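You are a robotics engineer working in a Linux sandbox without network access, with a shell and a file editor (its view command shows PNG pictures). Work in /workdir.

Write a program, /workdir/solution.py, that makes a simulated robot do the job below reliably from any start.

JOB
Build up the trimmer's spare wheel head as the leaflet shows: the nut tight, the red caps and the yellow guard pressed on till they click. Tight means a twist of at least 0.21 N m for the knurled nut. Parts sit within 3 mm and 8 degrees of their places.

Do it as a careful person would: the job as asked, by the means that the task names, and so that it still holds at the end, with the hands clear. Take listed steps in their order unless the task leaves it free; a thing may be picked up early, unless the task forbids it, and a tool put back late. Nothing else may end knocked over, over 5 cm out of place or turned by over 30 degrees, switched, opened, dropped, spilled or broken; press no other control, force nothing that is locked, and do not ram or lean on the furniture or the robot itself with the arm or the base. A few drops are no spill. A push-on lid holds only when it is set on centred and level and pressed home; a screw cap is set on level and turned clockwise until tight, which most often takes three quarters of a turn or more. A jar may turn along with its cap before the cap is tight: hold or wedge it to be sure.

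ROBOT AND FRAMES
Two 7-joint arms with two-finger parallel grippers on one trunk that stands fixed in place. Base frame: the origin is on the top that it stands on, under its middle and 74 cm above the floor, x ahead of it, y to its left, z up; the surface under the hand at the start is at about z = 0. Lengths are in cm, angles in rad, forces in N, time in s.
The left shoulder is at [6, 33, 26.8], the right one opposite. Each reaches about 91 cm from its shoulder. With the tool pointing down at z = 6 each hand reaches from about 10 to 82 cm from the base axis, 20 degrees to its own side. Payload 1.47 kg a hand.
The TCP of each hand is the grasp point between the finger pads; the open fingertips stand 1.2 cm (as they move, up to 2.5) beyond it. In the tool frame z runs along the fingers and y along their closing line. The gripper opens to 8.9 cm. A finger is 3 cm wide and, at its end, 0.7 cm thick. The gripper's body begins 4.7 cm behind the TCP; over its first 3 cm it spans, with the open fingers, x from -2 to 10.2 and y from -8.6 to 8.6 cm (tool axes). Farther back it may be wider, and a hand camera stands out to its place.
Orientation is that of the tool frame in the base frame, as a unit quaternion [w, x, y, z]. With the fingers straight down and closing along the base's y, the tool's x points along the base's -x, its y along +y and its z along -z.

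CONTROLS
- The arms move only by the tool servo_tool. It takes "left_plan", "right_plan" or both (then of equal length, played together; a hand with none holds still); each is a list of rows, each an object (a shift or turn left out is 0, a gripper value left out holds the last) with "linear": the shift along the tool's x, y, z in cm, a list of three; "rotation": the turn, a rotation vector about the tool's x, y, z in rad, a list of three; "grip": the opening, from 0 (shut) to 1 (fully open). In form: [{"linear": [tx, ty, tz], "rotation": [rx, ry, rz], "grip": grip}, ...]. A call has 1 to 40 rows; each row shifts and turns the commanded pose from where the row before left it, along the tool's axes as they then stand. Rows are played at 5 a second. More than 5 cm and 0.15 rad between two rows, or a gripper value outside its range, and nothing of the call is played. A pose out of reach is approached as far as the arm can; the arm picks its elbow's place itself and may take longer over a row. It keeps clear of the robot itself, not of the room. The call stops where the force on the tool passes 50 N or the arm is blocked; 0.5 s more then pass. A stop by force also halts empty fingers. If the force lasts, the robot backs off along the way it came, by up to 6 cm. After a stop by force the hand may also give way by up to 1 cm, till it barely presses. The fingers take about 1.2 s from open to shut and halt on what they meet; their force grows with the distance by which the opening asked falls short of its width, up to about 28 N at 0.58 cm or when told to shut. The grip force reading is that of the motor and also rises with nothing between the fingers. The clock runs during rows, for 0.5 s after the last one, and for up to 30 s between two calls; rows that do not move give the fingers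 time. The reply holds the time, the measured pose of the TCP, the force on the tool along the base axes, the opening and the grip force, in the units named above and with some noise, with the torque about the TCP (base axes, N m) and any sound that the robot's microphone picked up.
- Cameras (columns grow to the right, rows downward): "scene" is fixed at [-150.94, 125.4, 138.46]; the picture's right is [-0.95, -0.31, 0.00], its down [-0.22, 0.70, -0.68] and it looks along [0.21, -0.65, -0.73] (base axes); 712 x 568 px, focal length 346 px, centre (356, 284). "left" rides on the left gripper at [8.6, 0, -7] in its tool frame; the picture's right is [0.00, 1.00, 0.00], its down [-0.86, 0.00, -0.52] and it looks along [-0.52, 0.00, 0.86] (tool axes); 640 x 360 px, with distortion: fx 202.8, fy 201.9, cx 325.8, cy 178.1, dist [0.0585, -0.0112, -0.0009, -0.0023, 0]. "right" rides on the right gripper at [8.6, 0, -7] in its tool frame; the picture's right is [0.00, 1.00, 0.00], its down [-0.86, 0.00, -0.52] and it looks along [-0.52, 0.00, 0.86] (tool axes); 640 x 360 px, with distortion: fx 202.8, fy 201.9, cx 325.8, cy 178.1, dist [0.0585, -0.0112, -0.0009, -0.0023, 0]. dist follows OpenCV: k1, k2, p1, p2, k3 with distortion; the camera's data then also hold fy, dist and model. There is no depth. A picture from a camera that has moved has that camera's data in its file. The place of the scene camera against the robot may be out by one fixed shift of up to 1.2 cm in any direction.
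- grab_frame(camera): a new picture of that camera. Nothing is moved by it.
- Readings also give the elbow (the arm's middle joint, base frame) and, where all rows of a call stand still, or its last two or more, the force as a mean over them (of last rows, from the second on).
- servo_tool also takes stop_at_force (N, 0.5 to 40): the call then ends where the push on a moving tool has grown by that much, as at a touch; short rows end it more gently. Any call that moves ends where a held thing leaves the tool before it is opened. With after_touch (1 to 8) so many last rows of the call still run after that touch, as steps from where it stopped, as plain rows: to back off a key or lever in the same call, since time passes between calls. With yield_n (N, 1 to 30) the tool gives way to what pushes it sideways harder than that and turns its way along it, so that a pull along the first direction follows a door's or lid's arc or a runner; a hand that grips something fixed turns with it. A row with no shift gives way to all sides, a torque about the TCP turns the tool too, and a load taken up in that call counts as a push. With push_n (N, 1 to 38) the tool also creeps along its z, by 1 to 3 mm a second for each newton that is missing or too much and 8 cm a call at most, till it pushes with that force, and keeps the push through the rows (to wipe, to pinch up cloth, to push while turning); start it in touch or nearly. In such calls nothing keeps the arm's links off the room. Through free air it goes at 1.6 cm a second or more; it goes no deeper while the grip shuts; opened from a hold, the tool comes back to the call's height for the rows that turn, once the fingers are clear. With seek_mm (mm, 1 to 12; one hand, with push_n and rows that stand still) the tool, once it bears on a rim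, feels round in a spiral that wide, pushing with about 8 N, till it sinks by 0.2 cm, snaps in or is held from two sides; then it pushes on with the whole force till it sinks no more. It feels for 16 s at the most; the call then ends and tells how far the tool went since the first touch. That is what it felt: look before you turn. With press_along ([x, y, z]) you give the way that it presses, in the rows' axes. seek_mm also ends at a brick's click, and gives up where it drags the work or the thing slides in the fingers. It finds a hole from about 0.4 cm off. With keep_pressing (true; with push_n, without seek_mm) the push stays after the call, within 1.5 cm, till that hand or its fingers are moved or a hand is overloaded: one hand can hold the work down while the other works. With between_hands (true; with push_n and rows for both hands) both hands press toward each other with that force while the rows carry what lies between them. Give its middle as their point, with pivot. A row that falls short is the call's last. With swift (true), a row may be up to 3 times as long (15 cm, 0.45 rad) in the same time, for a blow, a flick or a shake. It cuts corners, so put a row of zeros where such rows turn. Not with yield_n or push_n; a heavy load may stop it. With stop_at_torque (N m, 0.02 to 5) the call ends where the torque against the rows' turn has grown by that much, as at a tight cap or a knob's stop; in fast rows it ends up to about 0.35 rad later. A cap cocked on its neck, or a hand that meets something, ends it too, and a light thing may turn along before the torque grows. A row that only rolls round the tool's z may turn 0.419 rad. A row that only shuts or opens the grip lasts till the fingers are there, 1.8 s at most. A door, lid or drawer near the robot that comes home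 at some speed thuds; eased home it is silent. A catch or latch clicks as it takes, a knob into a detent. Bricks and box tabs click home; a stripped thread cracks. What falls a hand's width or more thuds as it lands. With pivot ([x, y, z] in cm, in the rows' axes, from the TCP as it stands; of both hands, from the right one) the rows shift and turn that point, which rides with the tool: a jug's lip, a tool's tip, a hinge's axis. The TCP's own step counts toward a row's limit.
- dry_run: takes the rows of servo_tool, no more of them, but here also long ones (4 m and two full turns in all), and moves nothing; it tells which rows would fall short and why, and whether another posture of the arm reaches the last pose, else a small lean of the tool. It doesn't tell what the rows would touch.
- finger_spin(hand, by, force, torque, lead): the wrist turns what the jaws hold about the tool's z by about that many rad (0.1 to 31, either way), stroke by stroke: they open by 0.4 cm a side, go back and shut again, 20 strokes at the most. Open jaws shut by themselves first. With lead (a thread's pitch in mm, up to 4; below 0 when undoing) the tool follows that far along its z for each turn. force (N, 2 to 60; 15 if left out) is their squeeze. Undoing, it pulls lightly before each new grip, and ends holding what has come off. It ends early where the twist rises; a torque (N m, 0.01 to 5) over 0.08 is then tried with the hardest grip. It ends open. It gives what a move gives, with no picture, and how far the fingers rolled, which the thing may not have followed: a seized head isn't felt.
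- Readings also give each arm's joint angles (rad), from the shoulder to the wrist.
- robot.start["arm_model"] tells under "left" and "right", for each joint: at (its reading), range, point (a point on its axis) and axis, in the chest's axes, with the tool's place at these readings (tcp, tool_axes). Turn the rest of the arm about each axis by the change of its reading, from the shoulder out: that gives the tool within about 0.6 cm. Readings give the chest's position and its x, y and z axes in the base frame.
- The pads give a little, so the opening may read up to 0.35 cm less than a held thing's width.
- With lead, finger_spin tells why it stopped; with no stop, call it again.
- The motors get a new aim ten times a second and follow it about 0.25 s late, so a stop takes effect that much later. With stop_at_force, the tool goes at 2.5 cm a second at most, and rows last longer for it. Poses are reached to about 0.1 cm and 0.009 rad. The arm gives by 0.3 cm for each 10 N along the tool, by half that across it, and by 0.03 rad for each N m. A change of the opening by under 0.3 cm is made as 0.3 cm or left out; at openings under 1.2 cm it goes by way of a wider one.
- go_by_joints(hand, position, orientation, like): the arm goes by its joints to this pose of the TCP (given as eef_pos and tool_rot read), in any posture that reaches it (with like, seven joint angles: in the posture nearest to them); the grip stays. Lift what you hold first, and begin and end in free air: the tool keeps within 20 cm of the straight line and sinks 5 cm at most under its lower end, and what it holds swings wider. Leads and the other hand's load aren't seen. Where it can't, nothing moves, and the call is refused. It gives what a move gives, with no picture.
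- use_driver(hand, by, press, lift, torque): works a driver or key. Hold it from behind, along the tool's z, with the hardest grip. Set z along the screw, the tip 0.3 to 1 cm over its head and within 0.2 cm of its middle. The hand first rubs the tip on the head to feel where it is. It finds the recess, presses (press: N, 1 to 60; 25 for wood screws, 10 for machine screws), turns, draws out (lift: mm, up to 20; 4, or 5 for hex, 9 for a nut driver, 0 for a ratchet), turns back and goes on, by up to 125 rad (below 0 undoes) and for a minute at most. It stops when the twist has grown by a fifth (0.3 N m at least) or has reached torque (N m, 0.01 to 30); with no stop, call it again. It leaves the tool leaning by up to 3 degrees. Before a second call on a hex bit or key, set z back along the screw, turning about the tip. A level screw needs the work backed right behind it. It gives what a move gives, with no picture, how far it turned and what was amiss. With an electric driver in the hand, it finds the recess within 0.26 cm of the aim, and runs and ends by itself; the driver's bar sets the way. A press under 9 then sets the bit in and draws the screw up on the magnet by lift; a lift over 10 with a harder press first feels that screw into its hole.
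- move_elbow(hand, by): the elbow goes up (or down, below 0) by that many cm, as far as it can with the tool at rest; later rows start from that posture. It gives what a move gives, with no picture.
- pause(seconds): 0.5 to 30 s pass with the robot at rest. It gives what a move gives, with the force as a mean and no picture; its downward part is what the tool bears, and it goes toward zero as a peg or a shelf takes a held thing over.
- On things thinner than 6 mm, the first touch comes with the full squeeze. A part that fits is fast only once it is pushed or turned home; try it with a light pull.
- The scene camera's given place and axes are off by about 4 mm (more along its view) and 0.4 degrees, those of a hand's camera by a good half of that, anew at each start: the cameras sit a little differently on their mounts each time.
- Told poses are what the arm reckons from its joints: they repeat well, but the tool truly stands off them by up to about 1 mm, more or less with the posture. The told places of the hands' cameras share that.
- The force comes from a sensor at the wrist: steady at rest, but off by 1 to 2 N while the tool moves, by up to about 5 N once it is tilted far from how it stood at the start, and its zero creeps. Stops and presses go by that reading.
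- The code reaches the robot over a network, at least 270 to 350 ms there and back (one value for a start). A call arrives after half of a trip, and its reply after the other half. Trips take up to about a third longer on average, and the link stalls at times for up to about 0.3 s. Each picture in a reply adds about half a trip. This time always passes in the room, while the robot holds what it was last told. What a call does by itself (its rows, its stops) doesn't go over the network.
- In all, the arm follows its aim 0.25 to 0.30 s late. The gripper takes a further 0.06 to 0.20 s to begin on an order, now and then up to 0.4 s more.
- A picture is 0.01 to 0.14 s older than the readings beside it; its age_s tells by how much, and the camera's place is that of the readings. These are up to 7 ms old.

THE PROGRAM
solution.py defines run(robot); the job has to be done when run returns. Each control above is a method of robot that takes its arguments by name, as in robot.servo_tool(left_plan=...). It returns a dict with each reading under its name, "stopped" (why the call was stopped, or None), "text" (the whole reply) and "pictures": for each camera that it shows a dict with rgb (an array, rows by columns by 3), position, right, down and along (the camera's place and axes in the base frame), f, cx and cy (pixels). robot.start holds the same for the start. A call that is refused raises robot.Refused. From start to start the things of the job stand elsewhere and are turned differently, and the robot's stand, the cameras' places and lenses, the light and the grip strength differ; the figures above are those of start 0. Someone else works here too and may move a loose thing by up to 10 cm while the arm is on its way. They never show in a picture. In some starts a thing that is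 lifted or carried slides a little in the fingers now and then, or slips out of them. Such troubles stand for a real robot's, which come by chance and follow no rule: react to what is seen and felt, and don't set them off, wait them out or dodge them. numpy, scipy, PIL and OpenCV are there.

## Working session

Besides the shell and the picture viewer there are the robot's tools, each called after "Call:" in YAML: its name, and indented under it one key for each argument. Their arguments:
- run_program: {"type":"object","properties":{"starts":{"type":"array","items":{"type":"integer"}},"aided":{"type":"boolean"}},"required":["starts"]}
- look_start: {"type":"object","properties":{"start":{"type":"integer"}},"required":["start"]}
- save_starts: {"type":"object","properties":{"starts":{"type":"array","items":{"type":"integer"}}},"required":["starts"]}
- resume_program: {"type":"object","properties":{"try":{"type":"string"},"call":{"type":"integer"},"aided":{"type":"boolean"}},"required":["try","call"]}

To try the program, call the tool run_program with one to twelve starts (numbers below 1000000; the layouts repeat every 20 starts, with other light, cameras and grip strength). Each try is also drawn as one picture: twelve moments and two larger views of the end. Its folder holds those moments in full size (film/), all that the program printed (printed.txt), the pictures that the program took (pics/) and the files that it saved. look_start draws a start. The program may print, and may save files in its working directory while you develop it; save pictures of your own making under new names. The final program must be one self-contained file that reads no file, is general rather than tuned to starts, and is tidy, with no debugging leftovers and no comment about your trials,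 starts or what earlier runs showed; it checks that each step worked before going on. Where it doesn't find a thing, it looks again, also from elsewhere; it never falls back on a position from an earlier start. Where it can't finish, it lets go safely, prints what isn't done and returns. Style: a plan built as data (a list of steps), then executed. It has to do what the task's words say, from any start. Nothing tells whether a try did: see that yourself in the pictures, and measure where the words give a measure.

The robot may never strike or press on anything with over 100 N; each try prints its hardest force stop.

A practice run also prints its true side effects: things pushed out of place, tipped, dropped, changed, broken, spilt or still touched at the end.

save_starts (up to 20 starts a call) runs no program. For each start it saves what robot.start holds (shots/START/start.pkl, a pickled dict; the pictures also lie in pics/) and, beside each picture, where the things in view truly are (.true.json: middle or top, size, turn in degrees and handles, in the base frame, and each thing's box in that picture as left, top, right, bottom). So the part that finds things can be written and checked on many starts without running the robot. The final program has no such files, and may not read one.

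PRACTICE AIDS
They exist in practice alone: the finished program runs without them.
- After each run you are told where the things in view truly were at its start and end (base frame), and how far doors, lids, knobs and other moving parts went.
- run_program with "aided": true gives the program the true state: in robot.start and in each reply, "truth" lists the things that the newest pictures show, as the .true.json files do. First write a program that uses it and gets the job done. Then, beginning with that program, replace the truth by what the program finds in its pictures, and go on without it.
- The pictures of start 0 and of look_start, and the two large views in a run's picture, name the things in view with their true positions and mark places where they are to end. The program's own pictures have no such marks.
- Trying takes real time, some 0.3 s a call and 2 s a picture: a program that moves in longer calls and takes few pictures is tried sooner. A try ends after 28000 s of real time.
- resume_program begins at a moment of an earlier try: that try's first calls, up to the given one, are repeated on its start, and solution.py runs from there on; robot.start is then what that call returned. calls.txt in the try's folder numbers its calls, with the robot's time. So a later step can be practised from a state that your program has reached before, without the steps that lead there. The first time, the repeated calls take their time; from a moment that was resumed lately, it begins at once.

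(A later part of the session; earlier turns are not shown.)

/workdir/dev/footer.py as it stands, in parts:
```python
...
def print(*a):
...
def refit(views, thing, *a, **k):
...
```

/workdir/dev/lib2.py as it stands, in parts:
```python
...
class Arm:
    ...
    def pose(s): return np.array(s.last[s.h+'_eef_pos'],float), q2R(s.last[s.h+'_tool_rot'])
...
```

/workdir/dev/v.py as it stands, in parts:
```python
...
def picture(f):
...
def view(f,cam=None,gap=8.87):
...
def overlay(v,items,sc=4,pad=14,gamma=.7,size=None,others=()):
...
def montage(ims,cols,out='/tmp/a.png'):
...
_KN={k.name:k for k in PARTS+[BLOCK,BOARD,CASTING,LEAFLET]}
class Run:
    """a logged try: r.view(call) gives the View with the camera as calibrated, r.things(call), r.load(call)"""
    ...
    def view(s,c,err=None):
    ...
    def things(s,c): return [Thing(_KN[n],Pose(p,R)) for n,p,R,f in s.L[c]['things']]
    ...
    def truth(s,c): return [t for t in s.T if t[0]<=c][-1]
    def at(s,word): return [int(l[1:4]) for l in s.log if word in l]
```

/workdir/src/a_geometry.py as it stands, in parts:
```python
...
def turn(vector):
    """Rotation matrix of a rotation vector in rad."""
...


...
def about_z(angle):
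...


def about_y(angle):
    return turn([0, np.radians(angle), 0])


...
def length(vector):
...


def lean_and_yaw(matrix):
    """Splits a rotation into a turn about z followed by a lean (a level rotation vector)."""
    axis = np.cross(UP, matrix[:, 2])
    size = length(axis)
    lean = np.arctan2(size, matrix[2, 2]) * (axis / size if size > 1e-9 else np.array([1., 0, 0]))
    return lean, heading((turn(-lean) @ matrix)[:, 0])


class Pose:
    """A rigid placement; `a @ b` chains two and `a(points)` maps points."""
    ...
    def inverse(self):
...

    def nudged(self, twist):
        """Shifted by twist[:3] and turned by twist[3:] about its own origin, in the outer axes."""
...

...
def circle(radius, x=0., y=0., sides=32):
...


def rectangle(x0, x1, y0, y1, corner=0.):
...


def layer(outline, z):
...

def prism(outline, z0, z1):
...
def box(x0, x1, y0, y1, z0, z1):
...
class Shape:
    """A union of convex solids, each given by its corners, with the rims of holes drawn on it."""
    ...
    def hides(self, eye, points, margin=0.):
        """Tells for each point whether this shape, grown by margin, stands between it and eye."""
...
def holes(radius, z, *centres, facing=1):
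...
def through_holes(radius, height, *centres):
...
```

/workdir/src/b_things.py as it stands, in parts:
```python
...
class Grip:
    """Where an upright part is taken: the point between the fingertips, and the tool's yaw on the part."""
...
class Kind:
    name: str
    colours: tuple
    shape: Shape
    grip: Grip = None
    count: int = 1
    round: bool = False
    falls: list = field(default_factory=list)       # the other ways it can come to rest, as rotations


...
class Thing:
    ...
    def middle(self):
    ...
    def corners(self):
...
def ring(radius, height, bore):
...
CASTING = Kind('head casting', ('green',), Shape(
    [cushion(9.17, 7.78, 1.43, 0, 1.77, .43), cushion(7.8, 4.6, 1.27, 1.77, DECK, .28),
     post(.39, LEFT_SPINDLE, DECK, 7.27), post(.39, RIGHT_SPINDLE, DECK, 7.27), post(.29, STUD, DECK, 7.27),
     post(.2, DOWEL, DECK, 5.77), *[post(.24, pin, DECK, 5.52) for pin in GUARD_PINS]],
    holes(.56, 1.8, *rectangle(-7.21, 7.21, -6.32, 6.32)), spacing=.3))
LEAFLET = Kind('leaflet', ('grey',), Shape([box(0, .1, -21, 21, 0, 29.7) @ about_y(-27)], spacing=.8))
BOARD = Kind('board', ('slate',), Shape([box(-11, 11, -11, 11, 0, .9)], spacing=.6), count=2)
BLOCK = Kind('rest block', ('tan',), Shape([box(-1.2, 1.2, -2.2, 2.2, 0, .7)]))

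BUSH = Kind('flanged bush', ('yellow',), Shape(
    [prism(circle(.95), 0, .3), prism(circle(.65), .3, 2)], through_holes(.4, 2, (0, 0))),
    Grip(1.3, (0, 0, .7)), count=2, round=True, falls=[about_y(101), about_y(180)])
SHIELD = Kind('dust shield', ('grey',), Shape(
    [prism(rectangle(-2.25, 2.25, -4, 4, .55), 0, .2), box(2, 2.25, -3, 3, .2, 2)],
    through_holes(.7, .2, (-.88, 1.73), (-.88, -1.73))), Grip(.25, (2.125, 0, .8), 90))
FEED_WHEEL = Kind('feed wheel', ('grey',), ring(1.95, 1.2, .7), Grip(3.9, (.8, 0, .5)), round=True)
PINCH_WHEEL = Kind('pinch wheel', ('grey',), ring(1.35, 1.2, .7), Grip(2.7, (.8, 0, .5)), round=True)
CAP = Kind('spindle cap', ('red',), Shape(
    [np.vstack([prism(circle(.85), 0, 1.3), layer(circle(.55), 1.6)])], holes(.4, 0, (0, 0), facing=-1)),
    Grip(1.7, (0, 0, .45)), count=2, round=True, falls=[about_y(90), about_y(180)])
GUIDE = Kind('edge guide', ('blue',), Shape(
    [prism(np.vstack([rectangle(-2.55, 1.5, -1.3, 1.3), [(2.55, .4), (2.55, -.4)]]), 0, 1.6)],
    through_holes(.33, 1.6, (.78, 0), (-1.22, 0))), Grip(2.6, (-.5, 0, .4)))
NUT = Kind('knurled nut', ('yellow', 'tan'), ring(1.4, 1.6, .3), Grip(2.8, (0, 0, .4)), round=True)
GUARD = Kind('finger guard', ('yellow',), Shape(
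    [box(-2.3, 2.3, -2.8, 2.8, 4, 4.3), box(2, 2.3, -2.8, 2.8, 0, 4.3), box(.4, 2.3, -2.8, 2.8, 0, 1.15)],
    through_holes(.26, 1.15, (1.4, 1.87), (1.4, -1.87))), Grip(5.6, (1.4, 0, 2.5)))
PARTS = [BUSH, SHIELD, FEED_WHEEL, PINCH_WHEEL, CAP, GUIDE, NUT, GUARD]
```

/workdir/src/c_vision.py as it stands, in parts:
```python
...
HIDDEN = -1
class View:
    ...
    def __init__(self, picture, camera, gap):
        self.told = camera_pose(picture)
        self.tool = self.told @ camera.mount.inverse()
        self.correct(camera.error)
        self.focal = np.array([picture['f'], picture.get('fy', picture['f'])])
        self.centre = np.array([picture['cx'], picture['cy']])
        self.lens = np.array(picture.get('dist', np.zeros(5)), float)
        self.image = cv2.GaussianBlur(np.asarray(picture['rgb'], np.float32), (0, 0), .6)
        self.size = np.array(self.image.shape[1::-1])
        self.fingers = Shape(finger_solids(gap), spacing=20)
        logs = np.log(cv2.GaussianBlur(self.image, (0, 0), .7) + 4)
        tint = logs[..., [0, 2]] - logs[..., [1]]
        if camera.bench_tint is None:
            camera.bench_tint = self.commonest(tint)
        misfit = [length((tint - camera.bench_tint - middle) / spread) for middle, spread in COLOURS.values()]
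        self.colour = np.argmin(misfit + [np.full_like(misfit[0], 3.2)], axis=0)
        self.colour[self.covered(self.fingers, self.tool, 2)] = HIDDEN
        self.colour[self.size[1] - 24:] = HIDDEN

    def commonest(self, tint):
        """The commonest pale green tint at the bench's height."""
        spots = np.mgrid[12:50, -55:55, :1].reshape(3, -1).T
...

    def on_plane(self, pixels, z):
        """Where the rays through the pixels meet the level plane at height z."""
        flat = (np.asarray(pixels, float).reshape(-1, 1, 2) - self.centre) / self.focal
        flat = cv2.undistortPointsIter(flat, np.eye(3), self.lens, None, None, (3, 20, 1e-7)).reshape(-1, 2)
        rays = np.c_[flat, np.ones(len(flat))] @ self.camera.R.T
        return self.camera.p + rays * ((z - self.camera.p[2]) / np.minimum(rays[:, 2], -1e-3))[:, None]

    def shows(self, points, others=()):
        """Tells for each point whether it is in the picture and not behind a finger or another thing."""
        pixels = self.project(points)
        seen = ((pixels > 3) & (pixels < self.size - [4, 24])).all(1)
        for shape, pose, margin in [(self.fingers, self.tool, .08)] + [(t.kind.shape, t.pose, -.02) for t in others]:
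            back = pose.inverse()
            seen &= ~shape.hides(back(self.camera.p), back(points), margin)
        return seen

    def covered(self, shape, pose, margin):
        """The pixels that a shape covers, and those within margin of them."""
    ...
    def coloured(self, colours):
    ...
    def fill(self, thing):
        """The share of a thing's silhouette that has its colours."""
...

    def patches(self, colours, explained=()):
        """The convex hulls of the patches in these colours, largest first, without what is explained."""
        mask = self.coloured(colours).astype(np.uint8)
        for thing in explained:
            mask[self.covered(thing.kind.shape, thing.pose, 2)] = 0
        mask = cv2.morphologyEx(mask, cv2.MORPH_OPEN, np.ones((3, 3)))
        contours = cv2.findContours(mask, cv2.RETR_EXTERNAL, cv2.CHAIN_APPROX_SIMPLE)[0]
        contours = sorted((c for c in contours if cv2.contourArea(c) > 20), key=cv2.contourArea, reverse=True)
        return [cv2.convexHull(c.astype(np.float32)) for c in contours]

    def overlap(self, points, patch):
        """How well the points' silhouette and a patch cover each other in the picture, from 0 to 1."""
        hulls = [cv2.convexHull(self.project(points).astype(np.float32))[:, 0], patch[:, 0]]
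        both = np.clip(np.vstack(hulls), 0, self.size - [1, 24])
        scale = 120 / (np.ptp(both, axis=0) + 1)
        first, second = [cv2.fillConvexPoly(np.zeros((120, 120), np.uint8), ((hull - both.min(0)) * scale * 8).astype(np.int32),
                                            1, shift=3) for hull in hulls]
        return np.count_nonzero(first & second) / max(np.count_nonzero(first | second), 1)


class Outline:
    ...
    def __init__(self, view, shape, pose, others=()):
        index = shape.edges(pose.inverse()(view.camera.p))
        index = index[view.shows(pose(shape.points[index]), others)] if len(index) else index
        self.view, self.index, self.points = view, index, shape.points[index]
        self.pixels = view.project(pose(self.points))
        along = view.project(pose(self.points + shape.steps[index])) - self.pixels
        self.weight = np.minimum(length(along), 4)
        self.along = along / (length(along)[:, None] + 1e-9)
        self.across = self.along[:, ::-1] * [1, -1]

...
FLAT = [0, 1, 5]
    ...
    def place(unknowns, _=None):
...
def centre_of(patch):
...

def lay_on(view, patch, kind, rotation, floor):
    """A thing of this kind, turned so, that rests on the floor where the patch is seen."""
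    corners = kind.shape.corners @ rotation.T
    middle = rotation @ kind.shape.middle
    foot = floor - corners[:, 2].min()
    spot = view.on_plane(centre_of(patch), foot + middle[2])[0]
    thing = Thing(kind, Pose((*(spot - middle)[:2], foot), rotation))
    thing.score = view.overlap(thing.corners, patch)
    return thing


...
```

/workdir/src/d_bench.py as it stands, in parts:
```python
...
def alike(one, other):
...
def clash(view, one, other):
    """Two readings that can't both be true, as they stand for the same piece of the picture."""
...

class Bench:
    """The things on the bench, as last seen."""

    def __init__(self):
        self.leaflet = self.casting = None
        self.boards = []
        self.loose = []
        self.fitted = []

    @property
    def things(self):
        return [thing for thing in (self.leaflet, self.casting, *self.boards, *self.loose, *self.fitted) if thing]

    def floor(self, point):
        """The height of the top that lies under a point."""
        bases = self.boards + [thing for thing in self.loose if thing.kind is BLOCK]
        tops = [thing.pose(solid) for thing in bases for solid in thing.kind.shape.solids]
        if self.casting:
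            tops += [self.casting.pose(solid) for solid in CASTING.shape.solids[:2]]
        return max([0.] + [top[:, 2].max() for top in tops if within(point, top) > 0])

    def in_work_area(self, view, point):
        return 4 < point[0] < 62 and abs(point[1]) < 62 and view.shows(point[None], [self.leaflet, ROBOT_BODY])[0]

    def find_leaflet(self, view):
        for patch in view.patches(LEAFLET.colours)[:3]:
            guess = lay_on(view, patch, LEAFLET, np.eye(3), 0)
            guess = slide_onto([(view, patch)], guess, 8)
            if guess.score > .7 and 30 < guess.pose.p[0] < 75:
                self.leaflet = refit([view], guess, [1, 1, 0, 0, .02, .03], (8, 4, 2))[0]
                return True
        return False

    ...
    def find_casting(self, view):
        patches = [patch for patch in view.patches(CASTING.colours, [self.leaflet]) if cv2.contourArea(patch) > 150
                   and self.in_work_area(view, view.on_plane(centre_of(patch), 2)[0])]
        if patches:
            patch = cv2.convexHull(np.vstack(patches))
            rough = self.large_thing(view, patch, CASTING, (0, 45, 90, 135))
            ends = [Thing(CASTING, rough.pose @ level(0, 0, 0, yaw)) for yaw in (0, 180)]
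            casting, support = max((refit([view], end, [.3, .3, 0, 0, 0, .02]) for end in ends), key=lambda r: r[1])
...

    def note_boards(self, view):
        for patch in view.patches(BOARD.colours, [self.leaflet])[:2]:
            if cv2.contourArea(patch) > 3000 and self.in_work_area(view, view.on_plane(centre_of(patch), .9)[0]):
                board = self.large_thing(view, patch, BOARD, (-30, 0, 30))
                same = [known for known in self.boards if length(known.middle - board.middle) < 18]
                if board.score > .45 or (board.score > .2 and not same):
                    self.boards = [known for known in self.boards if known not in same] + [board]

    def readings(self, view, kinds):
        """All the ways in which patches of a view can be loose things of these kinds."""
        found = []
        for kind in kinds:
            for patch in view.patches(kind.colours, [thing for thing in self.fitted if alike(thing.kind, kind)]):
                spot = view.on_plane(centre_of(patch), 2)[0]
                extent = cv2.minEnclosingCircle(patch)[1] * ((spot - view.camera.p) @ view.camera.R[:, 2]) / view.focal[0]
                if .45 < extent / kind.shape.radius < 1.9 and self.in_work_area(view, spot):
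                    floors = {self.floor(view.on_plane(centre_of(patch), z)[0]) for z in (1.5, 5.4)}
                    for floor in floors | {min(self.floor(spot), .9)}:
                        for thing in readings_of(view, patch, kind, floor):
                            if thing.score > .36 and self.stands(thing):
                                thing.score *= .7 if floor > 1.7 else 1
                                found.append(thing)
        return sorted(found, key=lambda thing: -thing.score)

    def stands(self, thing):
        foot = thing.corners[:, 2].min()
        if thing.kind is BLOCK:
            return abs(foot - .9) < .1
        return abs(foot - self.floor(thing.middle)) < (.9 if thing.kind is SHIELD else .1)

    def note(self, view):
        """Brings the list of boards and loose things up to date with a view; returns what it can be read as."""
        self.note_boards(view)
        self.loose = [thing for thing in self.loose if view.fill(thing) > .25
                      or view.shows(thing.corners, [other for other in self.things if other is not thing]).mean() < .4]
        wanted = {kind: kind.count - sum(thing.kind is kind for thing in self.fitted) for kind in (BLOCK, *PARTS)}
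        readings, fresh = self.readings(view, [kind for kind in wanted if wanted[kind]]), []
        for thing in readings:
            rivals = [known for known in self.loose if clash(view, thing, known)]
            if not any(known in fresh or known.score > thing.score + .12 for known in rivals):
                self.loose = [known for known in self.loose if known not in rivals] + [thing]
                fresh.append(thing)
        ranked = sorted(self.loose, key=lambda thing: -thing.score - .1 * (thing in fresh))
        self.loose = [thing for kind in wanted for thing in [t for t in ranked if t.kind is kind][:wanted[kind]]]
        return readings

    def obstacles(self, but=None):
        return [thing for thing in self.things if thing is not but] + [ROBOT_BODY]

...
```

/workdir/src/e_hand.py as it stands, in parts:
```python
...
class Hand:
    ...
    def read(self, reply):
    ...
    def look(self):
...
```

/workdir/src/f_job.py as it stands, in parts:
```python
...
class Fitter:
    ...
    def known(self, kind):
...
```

```bash
cd /workdir && python3 - <<'E'
exec(open('dev/v.py').read())
r=Run(13,3); ims=[]
def show(r,cs,kind,near,lean=.01):
    vs=[r.view(c) for c in cs]
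    th=min([t for t in r.things(cs[-1]) if t.kind is kind],key=lambda t:length(t.middle[:2]-near))
    th,s=refit(vs,th,[.3,.3,.2,lean,lean,.1],(6,4,2.5,1.5,1.5)); print(kind.name,th.pose.p,th.pose.yaw,th.pose.tilt,s)
    for v in vs: ims.append(overlay(v,[(kind.shape,th.pose)],size=330,pad=6,gamma=.55))
print(r.at('   look'))
show(Run(13,0),[69,71,76],BUSH,(16,10))
show(r,[268,270,275],SHIELD,(32,50),.1)
show(r,[421,423,428],CAP,(32,-30))
show(r,[339,341,346],FEED_WHEEL,(32,-30))
montage(ims,6)
E
```

```text
[5, 7, 9, 11, 13, 15, 17, 21, 23, 25, 27, 29, 35, 37, 40, 42, 47, 61, 63, 68, 82, 84, 89, 96, 107, 111, 113, 118, 123, 134, 138, 140, 145, 150, 161, 164, 166, 171, 178, 190, 193, 195, 200, 207, 217, 220, 222, 228, 235, 245, 248, 250, 255, 268, 270, 275, 282, 289, 292, 294, 299, 306, 315, 319, 321, 326, 339, 341, 346, 351, 361, 364, 366, 371, 376, 387, 390, 392, 397, 409, 411, 416, 421, 423, 428, 433, 452, 456, 458, 461, 463, 466, 468, 471, 473, 476, 478, 481, 483, 486, 488, 491, 493, 496, 498, 501, 503, 506, 508, 513, 517, 519]
flanged bush [16.188  9.903  0.008] -0.5422250371076216 0.6231209248787258 0.5405472213353099
dust shield [31.88  49.994 -0.008] 78.19580578095879 1.3502678710338853 0.6376191467700031
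spindle cap [ 32.11  -29.973   0.934] -15.22211066693916 0.4588963918621862 0.6651957684646557
feed wheel [ 32.017 -29.957   0.847] -4.327742649648664 0.19483812630884498 0.5014940892907462
```

View /tmp/a.png

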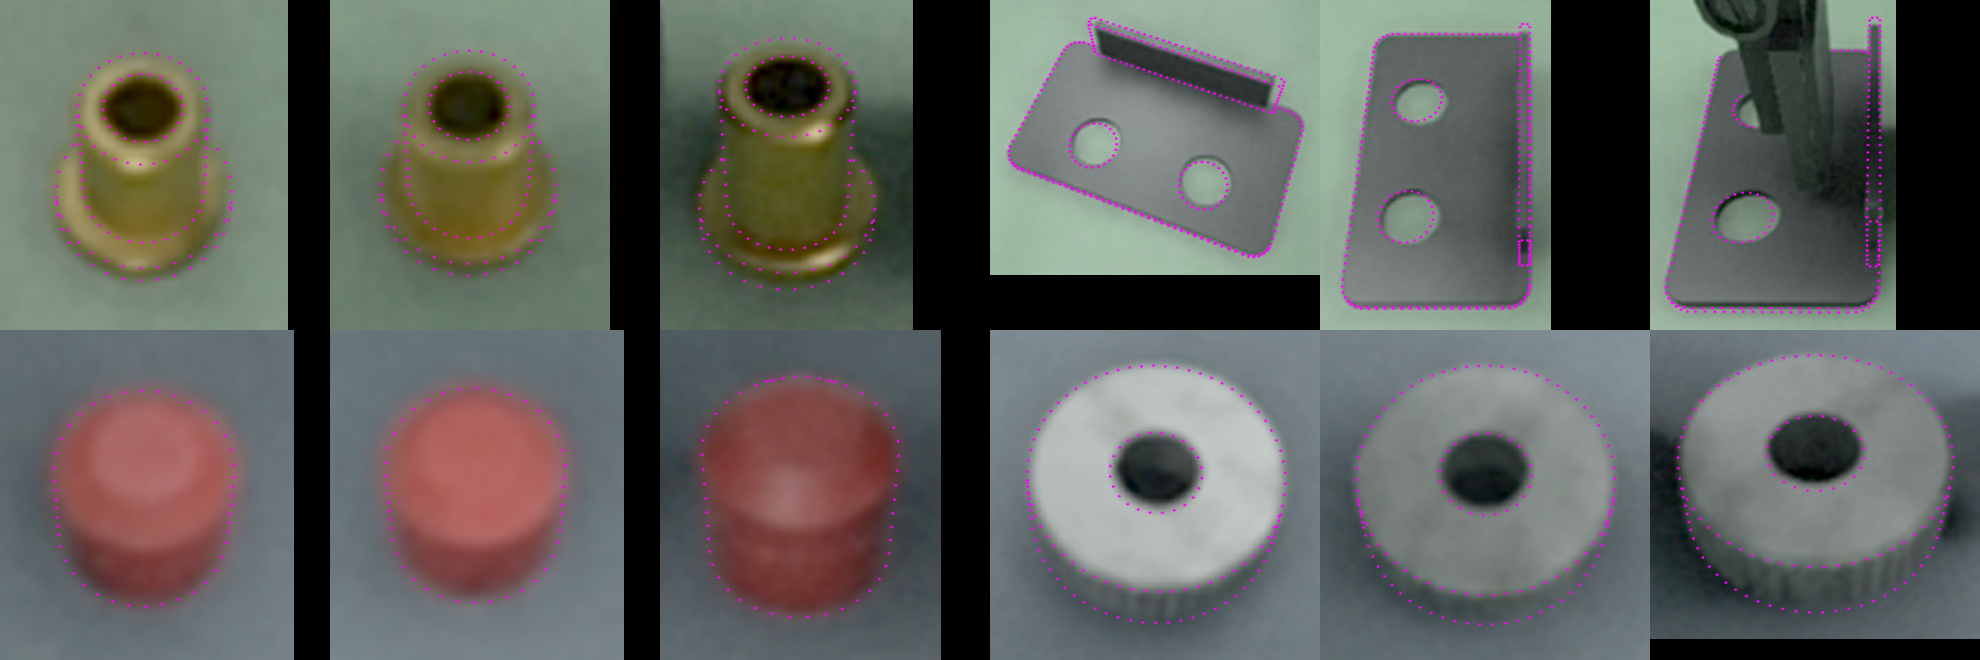

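```bash
cd /workdir && cp -r src src_v1 && python3 - <<'E'
import re
def sub(f,a,b,cnt=1):
    s=open(f).read(); assert a in s,(f,a); open(f,'w').write(s.replace(a,b,cnt))
def between(f,a,b,new):
    s=open(f).read(); i=s.index(a); j=s.index(b,i) if b else len(s); open(f,'w').write(s[:i]+new+s[j:])
G,B,V,D='src/a_geometry.py','src/b_things.py','src/c_vision.py','src/d_bench.py'
sub(G,'''def about_y(angle):''','''def about_x(angle):
    return turn([np.radians(angle), 0, 0])


def about_y(angle):''')
between(B,"BUSH = Kind(","PARTS = [",'''BUSH = Kind('flanged bush', ('yellow',), Shape(
    [prism(circle(.95), 0, .35), prism(circle(.65), .35, 2)], through_holes(.4, 2, (0, 0))),
    Grip(1.3, (0, 0, .7)), count=2, round=True, falls=[about_y(100), about_y(180)])
SHIELD = Kind('dust shield', ('grey',), Shape(
    [prism(rectangle(-2.25, 2.25, -4, 4, .55), 0, .3), box(1.97, 2.25, -3, 3, .3, 2)],
    through_holes(.72, .3, (-.88, 1.73), (-.88, -1.73))), Grip(.28, (2.11, 0, .8), 90),
    shade=(0, .8), falls=[about_y(158)])
FEED_WHEEL = Kind('feed wheel', ('grey',), ring(1.95, 1.2, .7), Grip(3.9, (.8, 0, .5)),
                  shade=(.45, 9), round=True, falls=[about_y(90)])
PINCH_WHEEL = Kind('pinch wheel', ('grey',), ring(1.35, 1.2, .7), Grip(2.7, (.8, 0, .5)),
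                   shade=(.45, 9), round=True, falls=[about_y(90)])
CAP = Kind('spindle cap', ('red',), Shape(
    [np.vstack([prism(circle(.85), 0, 1.3), layer(circle(.55), 1.6)])], holes(.4, 0, (0, 0), facing=-1)),
    Grip(1.7, (0, 0, .45)), count=2, round=True, falls=[about_y(90), about_y(180)])
GUIDE = Kind('edge guide', ('blue',), Shape(
    [prism(np.vstack([rectangle(-2.55, 1.5, -1.3, 1.3), [(2.55, .4), (2.55, -.4)]]), 0, 1.6)],
    through_holes(.33, 1.6, (.78, 0), (-1.22, 0))), Grip(2.6, (-.5, 0, .4)), falls=[about_x(90)])
NUT = Kind('knurled nut', ('yellow', 'tan'), ring(1.4, 1.6, .3), Grip(2.8, (0, 0, .4)), round=True, falls=[about_y(90)])
GUARD = Kind('finger guard', ('yellow',), Shape(
    [box(-2.3, 2.3, -2.8, 2.8, 4, 4.3), box(2, 2.3, -2.8, 2.8, 0, 4.3), box(.4, 2.3, -2.8, 2.8, 0, 1.15)],
    through_holes(.26, 1.15, (1.4, 1.87), (1.4, -1.87))), Grip(5.6, (1.4, 0, 2.5)),
    falls=[about_y(90), about_y(-56), about_y(180), about_x(90), about_x(-90)])
''')
sub(B,"    round: bool = False\n","    shade: tuple = (0, 9)                           # the range of its brightness, with the bench's as 1\n    round: bool = False\n")

sub(V,"""        self.colour[self.size[1] - 24:] = HIDDEN
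""","""        self.colour[self.size[1] - 24:] = HIDDEN
        green, bench = self.image[..., 1], self.coloured(['bench'])
        self.shade = green / np.median(green[bench] if bench.sum() > 2000 else green)
""")
between(V,"    def on_plane(self","    def shows(self",'''    def rays(self, pixels):
        """The directions in which the pixels look."""
        flat = (np.asarray(pixels, float).reshape(-1, 1, 2) - self.centre) / self.focal
        flat = cv2.undistortPointsIter(flat, np.eye(3), self.lens, None, None, (3, 20, 1e-7)).reshape(-1, 2)
        return unit(np.c_[flat, np.ones(len(flat))] @ self.camera.R.T)

    def on_plane(self, pixels, z):
        """Where the rays through the pixels meet the level plane at height z."""
        rays = self.rays(pixels)
        return self.camera.p + rays * ((z - self.camera.p[2]) / np.minimum(rays[:, 2], -1e-3))[:, None]

''')
sub(G,'''def lean_and_yaw(''','''def unit(vector):
    return vector / (length(vector)[..., None] + 1e-9)


def lean_and_yaw(''')
sub(V,"self.along = along / (length(along)[:, None] + 1e-9)","self.along = unit(along)")
between(V,"    def patches(self","    def overlap(self",'''    def patches(self, kind, explained=()):
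        """The convex hulls of the patches that look like a kind of thing, largest first, without what is explained."""
        mask = self.coloured(kind.colours).astype(np.uint8)
        for thing in explained:
            mask[self.covered(thing.kind.shape, thing.pose, 2)] = 0
        mask = cv2.morphologyEx(mask, cv2.MORPH_OPEN, np.ones((3, 3)))
        count, labels, stats, _ = cv2.connectedComponentsWithStats(mask)
        areas, hulls = stats[:, cv2.CC_STAT_AREA], []
        for label in sorted(range(1, count), key=lambda label: -areas[label]):
            if areas[label] > 30 and kind.shade[0] < np.median(self.shade[labels == label]) < kind.shade[1]:
                hulls.append(cv2.convexHull(np.argwhere(labels == label)[:, ::-1].astype(np.float32)))
        return hulls

    def may_be(self, patch, kind, point):
        """Tells whether a patch is whole and about as large as a thing of this kind looks at a point."""
        extent = cv2.minEnclosingCircle(patch)[1] * ((point - self.camera.p) @ self.camera.R[:, 2]) / self.focal[0]
        return .45 < extent / kind.shape.radius < 1.9 and ((patch > 1) & (patch < self.size - [2, 26])).all()

''')
between(V,"def lay_on(",None,'''def meeting_point(sightings):
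    """The point nearest to the rays through the middles of the patches, and by how much they miss it."""
    eyes = [view.camera.p for view, _ in sightings]
    across = [np.eye(3) - np.outer(ray, ray) for view, patch in sightings for ray in view.rays(centre_of(patch))]
    point = np.linalg.solve(sum(across), sum(matrix @ eye for matrix, eye in zip(across, eyes)))
    return point, max(length(matrix @ (point - eye)) for matrix, eye in zip(across, eyes))


def lay_on(view, patch, kind, rotation, floor):
    """A thing of this kind, turned so, that rests on the floor where the patch is seen."""
    middle = rotation @ kind.shape.middle
    foot = floor - (kind.shape.corners @ rotation.T)[:, 2].min()
    spot = view.on_plane(centre_of(patch), foot + middle[2])[0]
    return Thing(kind, Pose(spot - middle, rotation))


def cover(sightings, thing):
    """How well a thing covers its patch in each view, from 0 to 1."""
    return np.mean([view.overlap(thing.corners, patch) for view, patch in sightings])


def slide_onto(sightings, thing, stride, free=FLAT):
    """Shifts and turns a thing, in ever smaller strides, till it best covers its patch in each view."""
    steps = np.eye(6)[free] / np.repeat([1, thing.kind.shape.radius], 3)
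    best = Thing(thing.kind, thing.pose, cover(sightings, thing))
    while stride > .08:
        pivot = Pose(best.middle)
        trials = [Thing(thing.kind, pivot.nudged(stride * step) @ pivot.inverse() @ best.pose) for step in (*steps, *-steps)]
        for trial in trials:
            trial.score = cover(sightings, trial)
        trial = max(trials, key=lambda trial: trial.score)
        if trial.score > best.score + 1e-3:
            best = trial
        else:
            stride /= 2
    return best


def first_guesses(sightings, kind, place):
    """The likeliest turns of a small thing for each way it can rest; place(rotation) puts the thing so turned."""
    guesses = []
    for rest in [np.eye(3), *kind.falls]:
        yaws = [0] if kind.round and abs(rest[2, 2]) > .99 else range(0, 360, 20)
        turned = [place(about_z(yaw) @ rest) for yaw in yaws]
        for guess in turned:
            guess.score = cover(sightings, guess)
        guesses += sorted(turned, key=lambda guess: -guess.score)[:4]
    least = max(.4, max(guess.score for guess in guesses) - .2)
    return [guess for guess in guesses if guess.score > least]


def read_as(sightings, guess, spread, others=()):
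    """The guess fitted to the patches and then to the edges, with a score for both."""
    guess = slide_onto(sightings, guess, .3, np.flatnonzero(np.array(spread) >= .1))
    thing, support = refit([view for view, _ in sightings], guess, spread, others=others)
    thing.score = cover(sightings, thing) * np.sqrt(support)
    return thing


def readings_on(view, patch, kind, floor):
    """The ways in which a patch can be a small thing of this kind that rests on the floor."""
    sightings, lean = [(view, patch)], .05 if kind is SHIELD else 0
    for guess in first_guesses(sightings, kind, lambda rotation: lay_on(view, patch, kind, rotation, floor)):
        thing = read_as(sightings, guess, [.3, .3, 1.9 * lean, lean, lean, .15])
        thing.score *= 1 if guess.pose.tilt < 1 else .85
        yield thing


def readings_at(sightings, kind, middle, others):
    """The ways in which patches of two views can be one small thing of this kind, be it level, leaning or fallen."""
    for guess in first_guesses(sightings, kind, lambda rotation: Thing(kind, Pose(middle - rotation @ kind.shape.middle, rotation))):
        for lean in (.01, .2):
            thing = read_as(sightings, guess, [.3, .3, .3, lean, lean, .15], others)
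            thing.score *= (1 if thing.pose.tilt < 30 else .92) * (1 if lean < .1 else .94)
            yield thing
''')

between(D,"class Bench:","    def floor(self",'''class Bench:
    """The things on the bench, as last seen."""

    def __init__(self):
        self.leaflet = self.casting = None
        self.boards = []
        self.loose = []
        self.mounted = []       # the parts that are done, placed in the casting's frame
        self.refuted = []       # readings that a close look did not bear out

    @property
    def fitted(self):
        return [Thing(part.kind, self.casting.pose @ part.pose) for part in self.mounted]

    @property
    def things(self):
        return [thing for thing in (self.leaflet, self.casting, *self.boards, *self.loose, *self.fitted) if thing]

    @property
    def wanted(self):
        """The kinds of which some are still loose."""
        return [kind for kind in (BLOCK, *PARTS) if kind.count > sum(part.kind is kind for part in self.mounted)]

''')
sub(D,"view.patches(LEAFLET.colours)","view.patches(LEAFLET)")
sub(D,"view.patches(CASTING.colours, [self.leaflet])","view.patches(CASTING, [self.leaflet])")
sub(D,"view.patches(BOARD.colours, [self.leaflet])","view.patches(BOARD, [self.leaflet])")
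between(D,"                same = [known for known in self.boards","    def obstacles(self",'''                same = [known for known in self.boards if length(known.middle - board.middle) < 18]
                if board.score > max([.2] + [known.score if view.fill(known) > .6 else .45 for known in same]):
                    self.boards = [known for known in self.boards if known not in same] + [board]

    def patches(self, view, kind):
        return view.patches(kind, [self.leaflet] + [thing for thing in self.fitted if alike(thing.kind, kind)])

    def readings(self, view, kind):
        """The ways in which patches of a view can be loose things of this kind."""
        for patch in self.patches(view, kind):
            spot = view.on_plane(centre_of(patch), 2)[0]
            if view.may_be(patch, kind, spot) and self.in_work_area(view, spot):
                floors = {self.floor(view.on_plane(centre_of(patch), z)[0]) for z in (1.5, 5.4)}
                for floor in floors | {min(self.floor(spot), .9)}:
                    for thing in readings_on(view, patch, kind, floor):
                        if thing.score > .3 and self.stands(thing) and not self.is_refuted(thing):
                            thing.score *= .7 if floor > 1.7 else 1
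                            yield thing

    def stands(self, thing):
        foot = thing.corners[:, 2].min()
        if thing.kind is BLOCK:
            return abs(foot - .9) < .1
        return abs(foot - self.floor(thing.middle)) < (.9 if thing.kind is SHIELD else .1)

    def is_refuted(self, thing):
        return any(other.kind is thing.kind and length(other.middle - thing.middle) < 2.5 for other in self.refuted)

    def hidden_share(self, eye, thing):
        """The share of a thing that is behind other things or, as eye sees it, runs into one of its own colour."""
        points = thing.pose(thing.kind.shape.points[::5])
        hidden = np.zeros(len(points), bool)
        for other in self.obstacles(but=thing):
            if other.kind is not BOARD and other.kind is not BLOCK:
                ends, margin = (eye + 1.3 * (points - eye), .3) if alike(other.kind, thing.kind) else (points, -.1)
                hidden |= other.kind.shape.hides(other.pose.inverse()(eye), other.pose.inverse()(ends), margin)
        return hidden.mean()

    def merge(self, views, readings, benefit):
        """Takes the best readings in place of the known things they clash with, unless these scored better by the benefit."""
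        fresh = []
        for thing in sorted(readings, key=lambda thing: -thing.score):
            rivals = [known for known in self.loose if any(clash(view, thing, known) for view in views)]
            if not any(known in fresh or known.score > thing.score + benefit for known in rivals):
                self.loose = [known for known in self.loose if known not in rivals] + [thing]
                fresh.append(thing)
        return fresh

    def note(self, view):
        """Brings the boards and loose things up to date with a view."""
        self.note_boards(view)
        self.loose = [thing for thing in self.loose if thing.kind in self.wanted and (
            view.fill(thing) > .25 or view.shows(thing.corners, self.obstacles(but=thing)).mean() < .4)]
        self.merge([view], [thing for kind in self.wanted for thing in self.readings(view, kind)], .12)

    def locate(self, views, expected):
        """The part that two views show at or near the expected one, however it stands or lies; None if they show none."""
        others = [thing for thing in self.things if thing.kind is CASTING or thing.kind.grip and not alike(thing.kind, expected.kind)]
        readings = []
        for kind in (kind for kind in self.wanted if kind.grip and alike(kind, expected.kind)):
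            for patches in product(*[self.patches(view, kind) for view in views]):
                sightings = list(zip(views, patches))
                middle, miss = meeting_point(sightings)
                if (miss < .2 + .15 * kind.shape.radius and length(middle - expected.middle) < 12 and -.5 < middle[2] < 11
                        and all(view.may_be(patch, kind, middle) for view, patch in sightings)):
                    readings += [thing for thing in readings_at(sightings, kind, middle, others) if thing.score > .42]
        found = [thing for thing in self.merge(views, readings, 1) if thing.kind is expected.kind]
        self.loose = [thing for thing in self.loose if thing in found or thing.kind is not expected.kind
                      or length(thing.middle - expected.middle) > 2.5]
        if not found:
            self.refuted.append(expected)
        return min(found, key=lambda thing: length(thing.middle - expected.middle), default=None)

''')
E
cat > dev/loc.py <<'E'
# locate() on the logged inspections of a run:  loc.py run start
exec(open('/workdir/dev/v.py').read())
import time
def bench_at(r,c):
    B=Bench(); ths=r.things(c); fit_=r.fitted(c)
    for t,(n,p,R,f) in zip(ths,r.L[c]['things']):
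        if t.kind is CASTING: B.casting=t
        elif t.kind is LEAFLET: B.leaflet=t
        elif t.kind is BOARD: B.boards.append(t)
        elif f: B.mounted.append(Thing(t.kind,B.casting.pose.inverse()@t.pose))
        else: t.score=.5; B.loose.append(t)
    return B
TN={'feed wheel':'spare feed wheel','pinch wheel':'spare pinch wheel'}
if __name__=='__main__':
  r=Run(int(sys.argv[1]),int(sys.argv[2]))
  for i,l in enumerate(r.log):
    m=re.search(r'> inspect \[(\w+) <([a-z ]+) \[([-\d. ]+)\]',l)
    if m:
        c0=int(l[1:4]); cs=[c for c in r.calls if c>c0][:2]; B=bench_at(r,cs[0]); vs=[r.view(c) for c in cs]
        exp=Thing(_KN[m[2]],Pose([float(x) for x in m[3].split()])); t0=time.time()
        f=B.locate(vs,exp); tr=min([t for t in r.truth(cs[1])[6] if t[0]==TN.get(m[2],m[2])],key=lambda t:length(np.array(t[1])-exp.middle))
        print(cs,m[2],f and f'{(f.corners.min(0)+f.corners.max(0))/2-tr[1]} y{f.pose.yaw:.0f} t{f.pose.tilt:.1f} s{f.score:.2f}',tr[1:],f'{time.time()-t0:.1f}s')
E
for s in 0 7; do python3 dev/loc.py 13 $s; done; python3 dev/loc.py 13 3 | head -24
```

```text
[33, 35] flanged bush [ 0.09  -0.106 -0.016] y-1 t0.4 s0.74 ([16.1, 21.7, 1.0], -46.0, 0) 0.6s
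[52, 54] flanged bush [-0.025  0.025 -0.068] y-13 t0.2 s0.75 ([36.6, -26.3, 1.9], -84.0, 0) 1.3s
[69, 71] flanged bush [ 0.084 -0.092 -0.045] y-1 t0.2 s0.72 ([16.1, 10.0, 1.0], -80.0, 0) 0.6s
[98, 100] feed wheel [-0.07   0.148  0.016] y-9 t0.3 s0.67 ([36.1, -20.2, 1.5], -166.0, 0) 1.1s
[118, 120] flanged bush [-0.    -0.012  0.054] y-1 t0.3 s0.66 ([35.9, -25.1, 3.1], -98.0, 0) 1.3s
[123, 125] feed wheel [-0.031  0.064 -0.006] y9 t0.2 s0.71 ([36.1, -26.0, 1.5], -160.0, 0) 0.5s
[143, 145] flanged bush [ 0.013 -0.008 -0.075] y0 t0.1 s0.59 ([36.1, -35.2, 2.2], -111.0, 0) 1.3s
[148, 150] flanged bush [-0.042  0.07   0.057] y-11 t0.3 s0.67 ([36.1, -35.2, 2.2], -111.0, 0) 0.6s
[153, 155] feed wheel [-0.09   0.035 -0.143] y7 t0.1 s0.53 ([36.2, -36.1, 0.6], -174.0, 0) 0.6s
[158, 160] feed wheel [-0.019 -0.118 -0.431] y-2 t0.2 s0.52 ([36.2, -36.1, 0.6], -174.0, 0) 0.7s
[163, 165] feed wheel [-0.052 -0.099 -0.377] y-1 t0.2 s0.53 ([36.2, -36.1, 0.6], -174.0, 0) 0.6s
[168, 170] feed wheel [-0.045 -0.152 -0.468] y-1 t0.2 s0.51 ([36.2, -36.1, 0.6], -174.0, 0) 0.6s
[173, 175] feed wheel [-0.142  0.108 -0.042] y-4 t0.6 s0.57 ([36.2, -36.1, 0.6], -174.0, 0) 0.7s
[178, 180] feed wheel [-0.026  0.036 -0.141] y4 t0.4 s0.57 ([36.2, -36.1, 0.6], -174.0, 0) 0.6s
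[183, 185] feed wheel [-0.171  0.095 -0.046] y1 t0.5 s0.58 ([36.2, -36.1, 0.6], -174.0, 0) 0.6s
[31, 33] flanged bush [ 0.001 -0.039 -0.054] y0 t0.3 s0.75 ([33.6, -18.9, 1.9], -109.0, 0) 1.2s
[58, 60] flanged bush [-0.104  0.045  0.027] y12 t0.2 s0.74 ([17.3, 25.0, 1.0], -137.0, 0) 0.6s
[76, 78] flanged bush [-0.062  0.089 -0.012] y-12 t0.2 s0.73 ([16.0, 9.9, 1.0], -175.0, 0) 0.6s
[35, 37] flanged bush [-0.012 -0.007  0.003] y-13 t0.4 s0.72 ([15.3, 16.5, 1.0], -99.0, 0) 0.7s
[40, 42] flanged bush [-0.082 -0.032  0.04 ] y13 t0.3 s0.72 ([15.3, 16.5, 1.0], -99.0, 0) 0.7s
[61, 63] flanged bush [ 0.087 -0.051 -0.022] y-1 t0.2 s0.70 ([20.3, -33.4, 1.9], 145.0, 0) 0.7s
[82, 84] flanged bush [-0.077 -0.079 -0.015] y0 t0.0 s0.77 ([27.9, 48.0, 1.0], 7.0, 0) 0.7s
[111, 113] flanged bush [ 0.119 -0.005 -0.059] y-1 t0.2 s0.71 ([31.9, -32.1, 1.9], 156.0, 0) 0.7s
[138, 140] dust shield [-0.154 -0.096  0.072] y2 t0.3 s0.69 ([33.0, 26.9, 2.6], -88.0, 0) 0.8s
[164, 166] dust shield [-0.172 -0.068  0.083] y-1 t1.2 s0.60 ([28.9, 1.9, 6.0], -91.0, 11) 0.8s
[193, 195] dust shield [-0.422  0.034 -2.003] y179 t158.2 s0.62 ([28.9, 1.9, 6.0], -90.0, 11) 0.9s
[220, 222] dust shield [-0.426 -0.01  -2.036] y178 t158.2 s0.63 ([29.0, 1.9, 6.0], -90.0, 11) 0.8s
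[248, 250] dust shield [-0.392 -0.023 -1.981] y178 t158.3 s0.64 ([29.0, 1.9, 6.0], -90.0, 11) 0.8s
[268, 270] dust shield [-0.115 -0.09  -0.056] y78 t0.4 s0.78 ([32.0, 50.1, 1.0], -12.0, 0) 0.8s
[292, 294] dust shield [-0.322  0.071 -1.977] y178 t158.2 s0.63 ([28.9, 1.8, 6.0], -91.0, 11) 0.8s
[319, 321] feed wheel [ 0.075 -0.063 -0.079] y1 t0.3 s0.67 ([20.3, -23.7, 1.5], -4.0, 0) 0.8s
[339, 341] feed wheel [ 0.127  0.041 -0.048] y2 t0.2 s0.64 ([31.9, -30.0, 1.5], -31.0, 0) 1.3s
[364, 366] pinch wheel [ 0.135  0.055 -0.146] y1 t0.3 s0.66 ([32.9, -21.8, 1.5], 8.0, 0) 0.3s
[390, 392] spindle cap [0.073 0.018 0.007] y-16 t0.1 s0.76 ([24.3, -30.3, 1.7], -10.0, 0) 0.3s
[409, 411] spindle cap [-0.127  0.003  0.055] y-14 t0.1 s0.66 ([23.8, 34.7, 1.7], -112.0, 0) 0.3s
[421, 423] spindle cap [ 0.104 -0.058  0.051] y0 t0.2 s0.73 ([32.0, -29.9, 1.7], -19.0, 0) 0.3s
[456, 458] spindle cap [-0.145 -0.004 -0.003] y1 t0.1 s0.55 ([23.8, 34.7, 1.7], -112.0, 0) 0.3s
[461, 463] spindle cap [-0.153 -0.004 -0.019] y1 t0.1 s0.55 ([23.8, 34.7, 1.7], -112.0, 0) 0.3s
[466, 468] spindle cap [-0.158 -0.043 -0.028] y1 t0.1 s0.55 ([23.8, 34.7, 1.7], -112.0, 0) 0.3s
[471, 473] spindle cap [-0.133 -0.008  0.025] y1 t0.1 s0.56 ([23.8, 34.7, 1.7], -112.0, 0) 0.3s
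[476, 478] spindle cap [-0.151 -0.042  0.028] y1 t0.0 s0.55 ([23.8, 34.7, 1.7], -112.0, 0) 0.3s
[481, 483] spindle cap [-0.138 -0.007 -0.004] y1 t0.1 s0.55 ([23.8, 34.7, 1.7], -112.0, 0) 0.3s
```

```bash
cd /workdir && python3 - <<'E'
import sys; sys.argv=['x']; __name__='x'
exec(open('dev/loc.py').read())
r=Run(13,3); ims=[]
for cs in ([164,166],[193,195]):
    B=bench_at(r,cs[0]); vs=[r.view(c) for c in cs]
    for patches in product(*[B.patches(v,SHIELD) for v in vs]):
        si=list(zip(vs,patches)); m,miss=meeting_point(si)
        if miss<1 and length(m-(28.9,1.9,6))<3:
            print(m,miss,[v.may_be(p,SHIELD,m) for v,p in si])
            R=list(readings_at(si,SHIELD,m,[B.casting]))
            for t in R: print('  ',t.pose.p,f'y{t.pose.yaw:.0f} t{t.pose.tilt:.1f} s{t.score:.2f} cov{cover(si,t):.2f}')
            tt=Thing(SHIELD,Pose((28.69,1.8,5.1),about_y(11))); t,s=refit(vs,tt,[.3,.3,.3,.2,.2,.1]); print('true',t.pose.p,t.pose.tilt,s,cover(si,t))
            for v,p in si:
                im=overlay(v,[(SHIELD.shape,t.pose)],size=400,gamma=.55); ims.append(im)
                im=picture(v.f)['rgb']; im[v.coloured(['grey'])]=(255,0,255); cv2.polylines(im,[p.astype(np.int32)],True,(0,255,255)); ims.append(cv2.resize(im[::-1,::-1][80:280,220:420],None,fx=2,fy=2))
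montage(ims,4)
E
```

```text
[28.788  1.637  5.05 ] 0.06625640517116588 [np.True_, np.True_]
   [28.71   1.827  5.125] y-1 t1.2 s0.60 cov0.85
   [28.666  1.823  5.007] y-0 t7.7 s0.58 cov0.85
   [28.949  1.898  4.293] y179 t0.1 s0.40 cov0.85
   [28.688  1.844  4.791] y-180 t13.7 s0.45 cov0.83
   [28.806  1.899  4.74 ] y-4 t0.6 s0.51 cov0.87
   [28.674  1.826  4.995] y-1 t11.4 s0.59 cov0.84
   [28.941  2.141  4.26 ] y179 t0.5 s0.41 cov0.86
   [28.689  1.844  4.792] y-180 t13.6 s0.45 cov0.83
   [28.658  1.824  5.046] y180 t158.3 s0.55 cov0.80
   [28.731  1.827  5.317] y-179 t167.9 s0.55 cov0.85
   [28.683  1.836  5.621] y0 t158.3 s0.40 cov0.86
   [28.705  1.847  5.826] y-0 t174.2 s0.51 cov0.87
   [28.659  1.824  5.047] y180 t158.3 s0.55 cov0.80
   [28.731  1.825  5.316] y-180 t167.9 s0.55 cov0.85
   [28.706  1.834  5.481] y-1 t158.2 s0.41 cov0.85
   [28.703  1.846  5.837] y2 t173.9 s0.52 cov0.87
true [28.674  1.822  4.997] 11.391026471689667 0.5457504696242788 0.8435450780452689
[28.643  1.659  5.031] 0.0650319845240551 [np.True_, np.True_]
   [28.397  2.401  3.734] y180 t0.1 s0.48 cov0.80
   [29.17   2.42   4.568] y-179 t20.4 s0.39 cov0.82
   [28.622  1.827  5.248] y0 t1.6 s0.57 cov0.91
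   [28.59   1.879  5.106] y-0 t5.0 s0.52 cov0.91
   [28.837  2.38   4.232] y180 t0.0 s0.48 cov0.81
   [28.988  1.937  4.515] y175 t23.3 s0.44 cov0.86
   [28.836  2.38   4.231] y180 t0.0 s0.48 cov0.81
   [29.143  1.829  4.906] y175 t29.8 s0.45 cov0.86
   [28.531  1.917  4.914] y178 t158.1 s0.60 cov0.84
   [28.65   1.83   5.342] y174 t169.3 s0.52 cov0.84
   [28.69   1.943  5.603] y0 t158.3 s0.37 cov0.79
   [28.923  1.792  5.793] y53 t171.8 s0.43 cov0.89
   [28.531  1.917  4.915] y178 t158.1 s0.60 cov0.84
   [28.644  1.821  5.297] y169 t168.2 s0.54 cov0.84
   [28.529  1.918  4.91 ] y178 t158.1 s0.60 cov0.84
   [28.652  1.828  5.331] y175 t168.7 s0.53 cov0.84
true [28.599  1.803  5.061] 10.737685784122077 0.5106120574926596 0.8714782316211309
```

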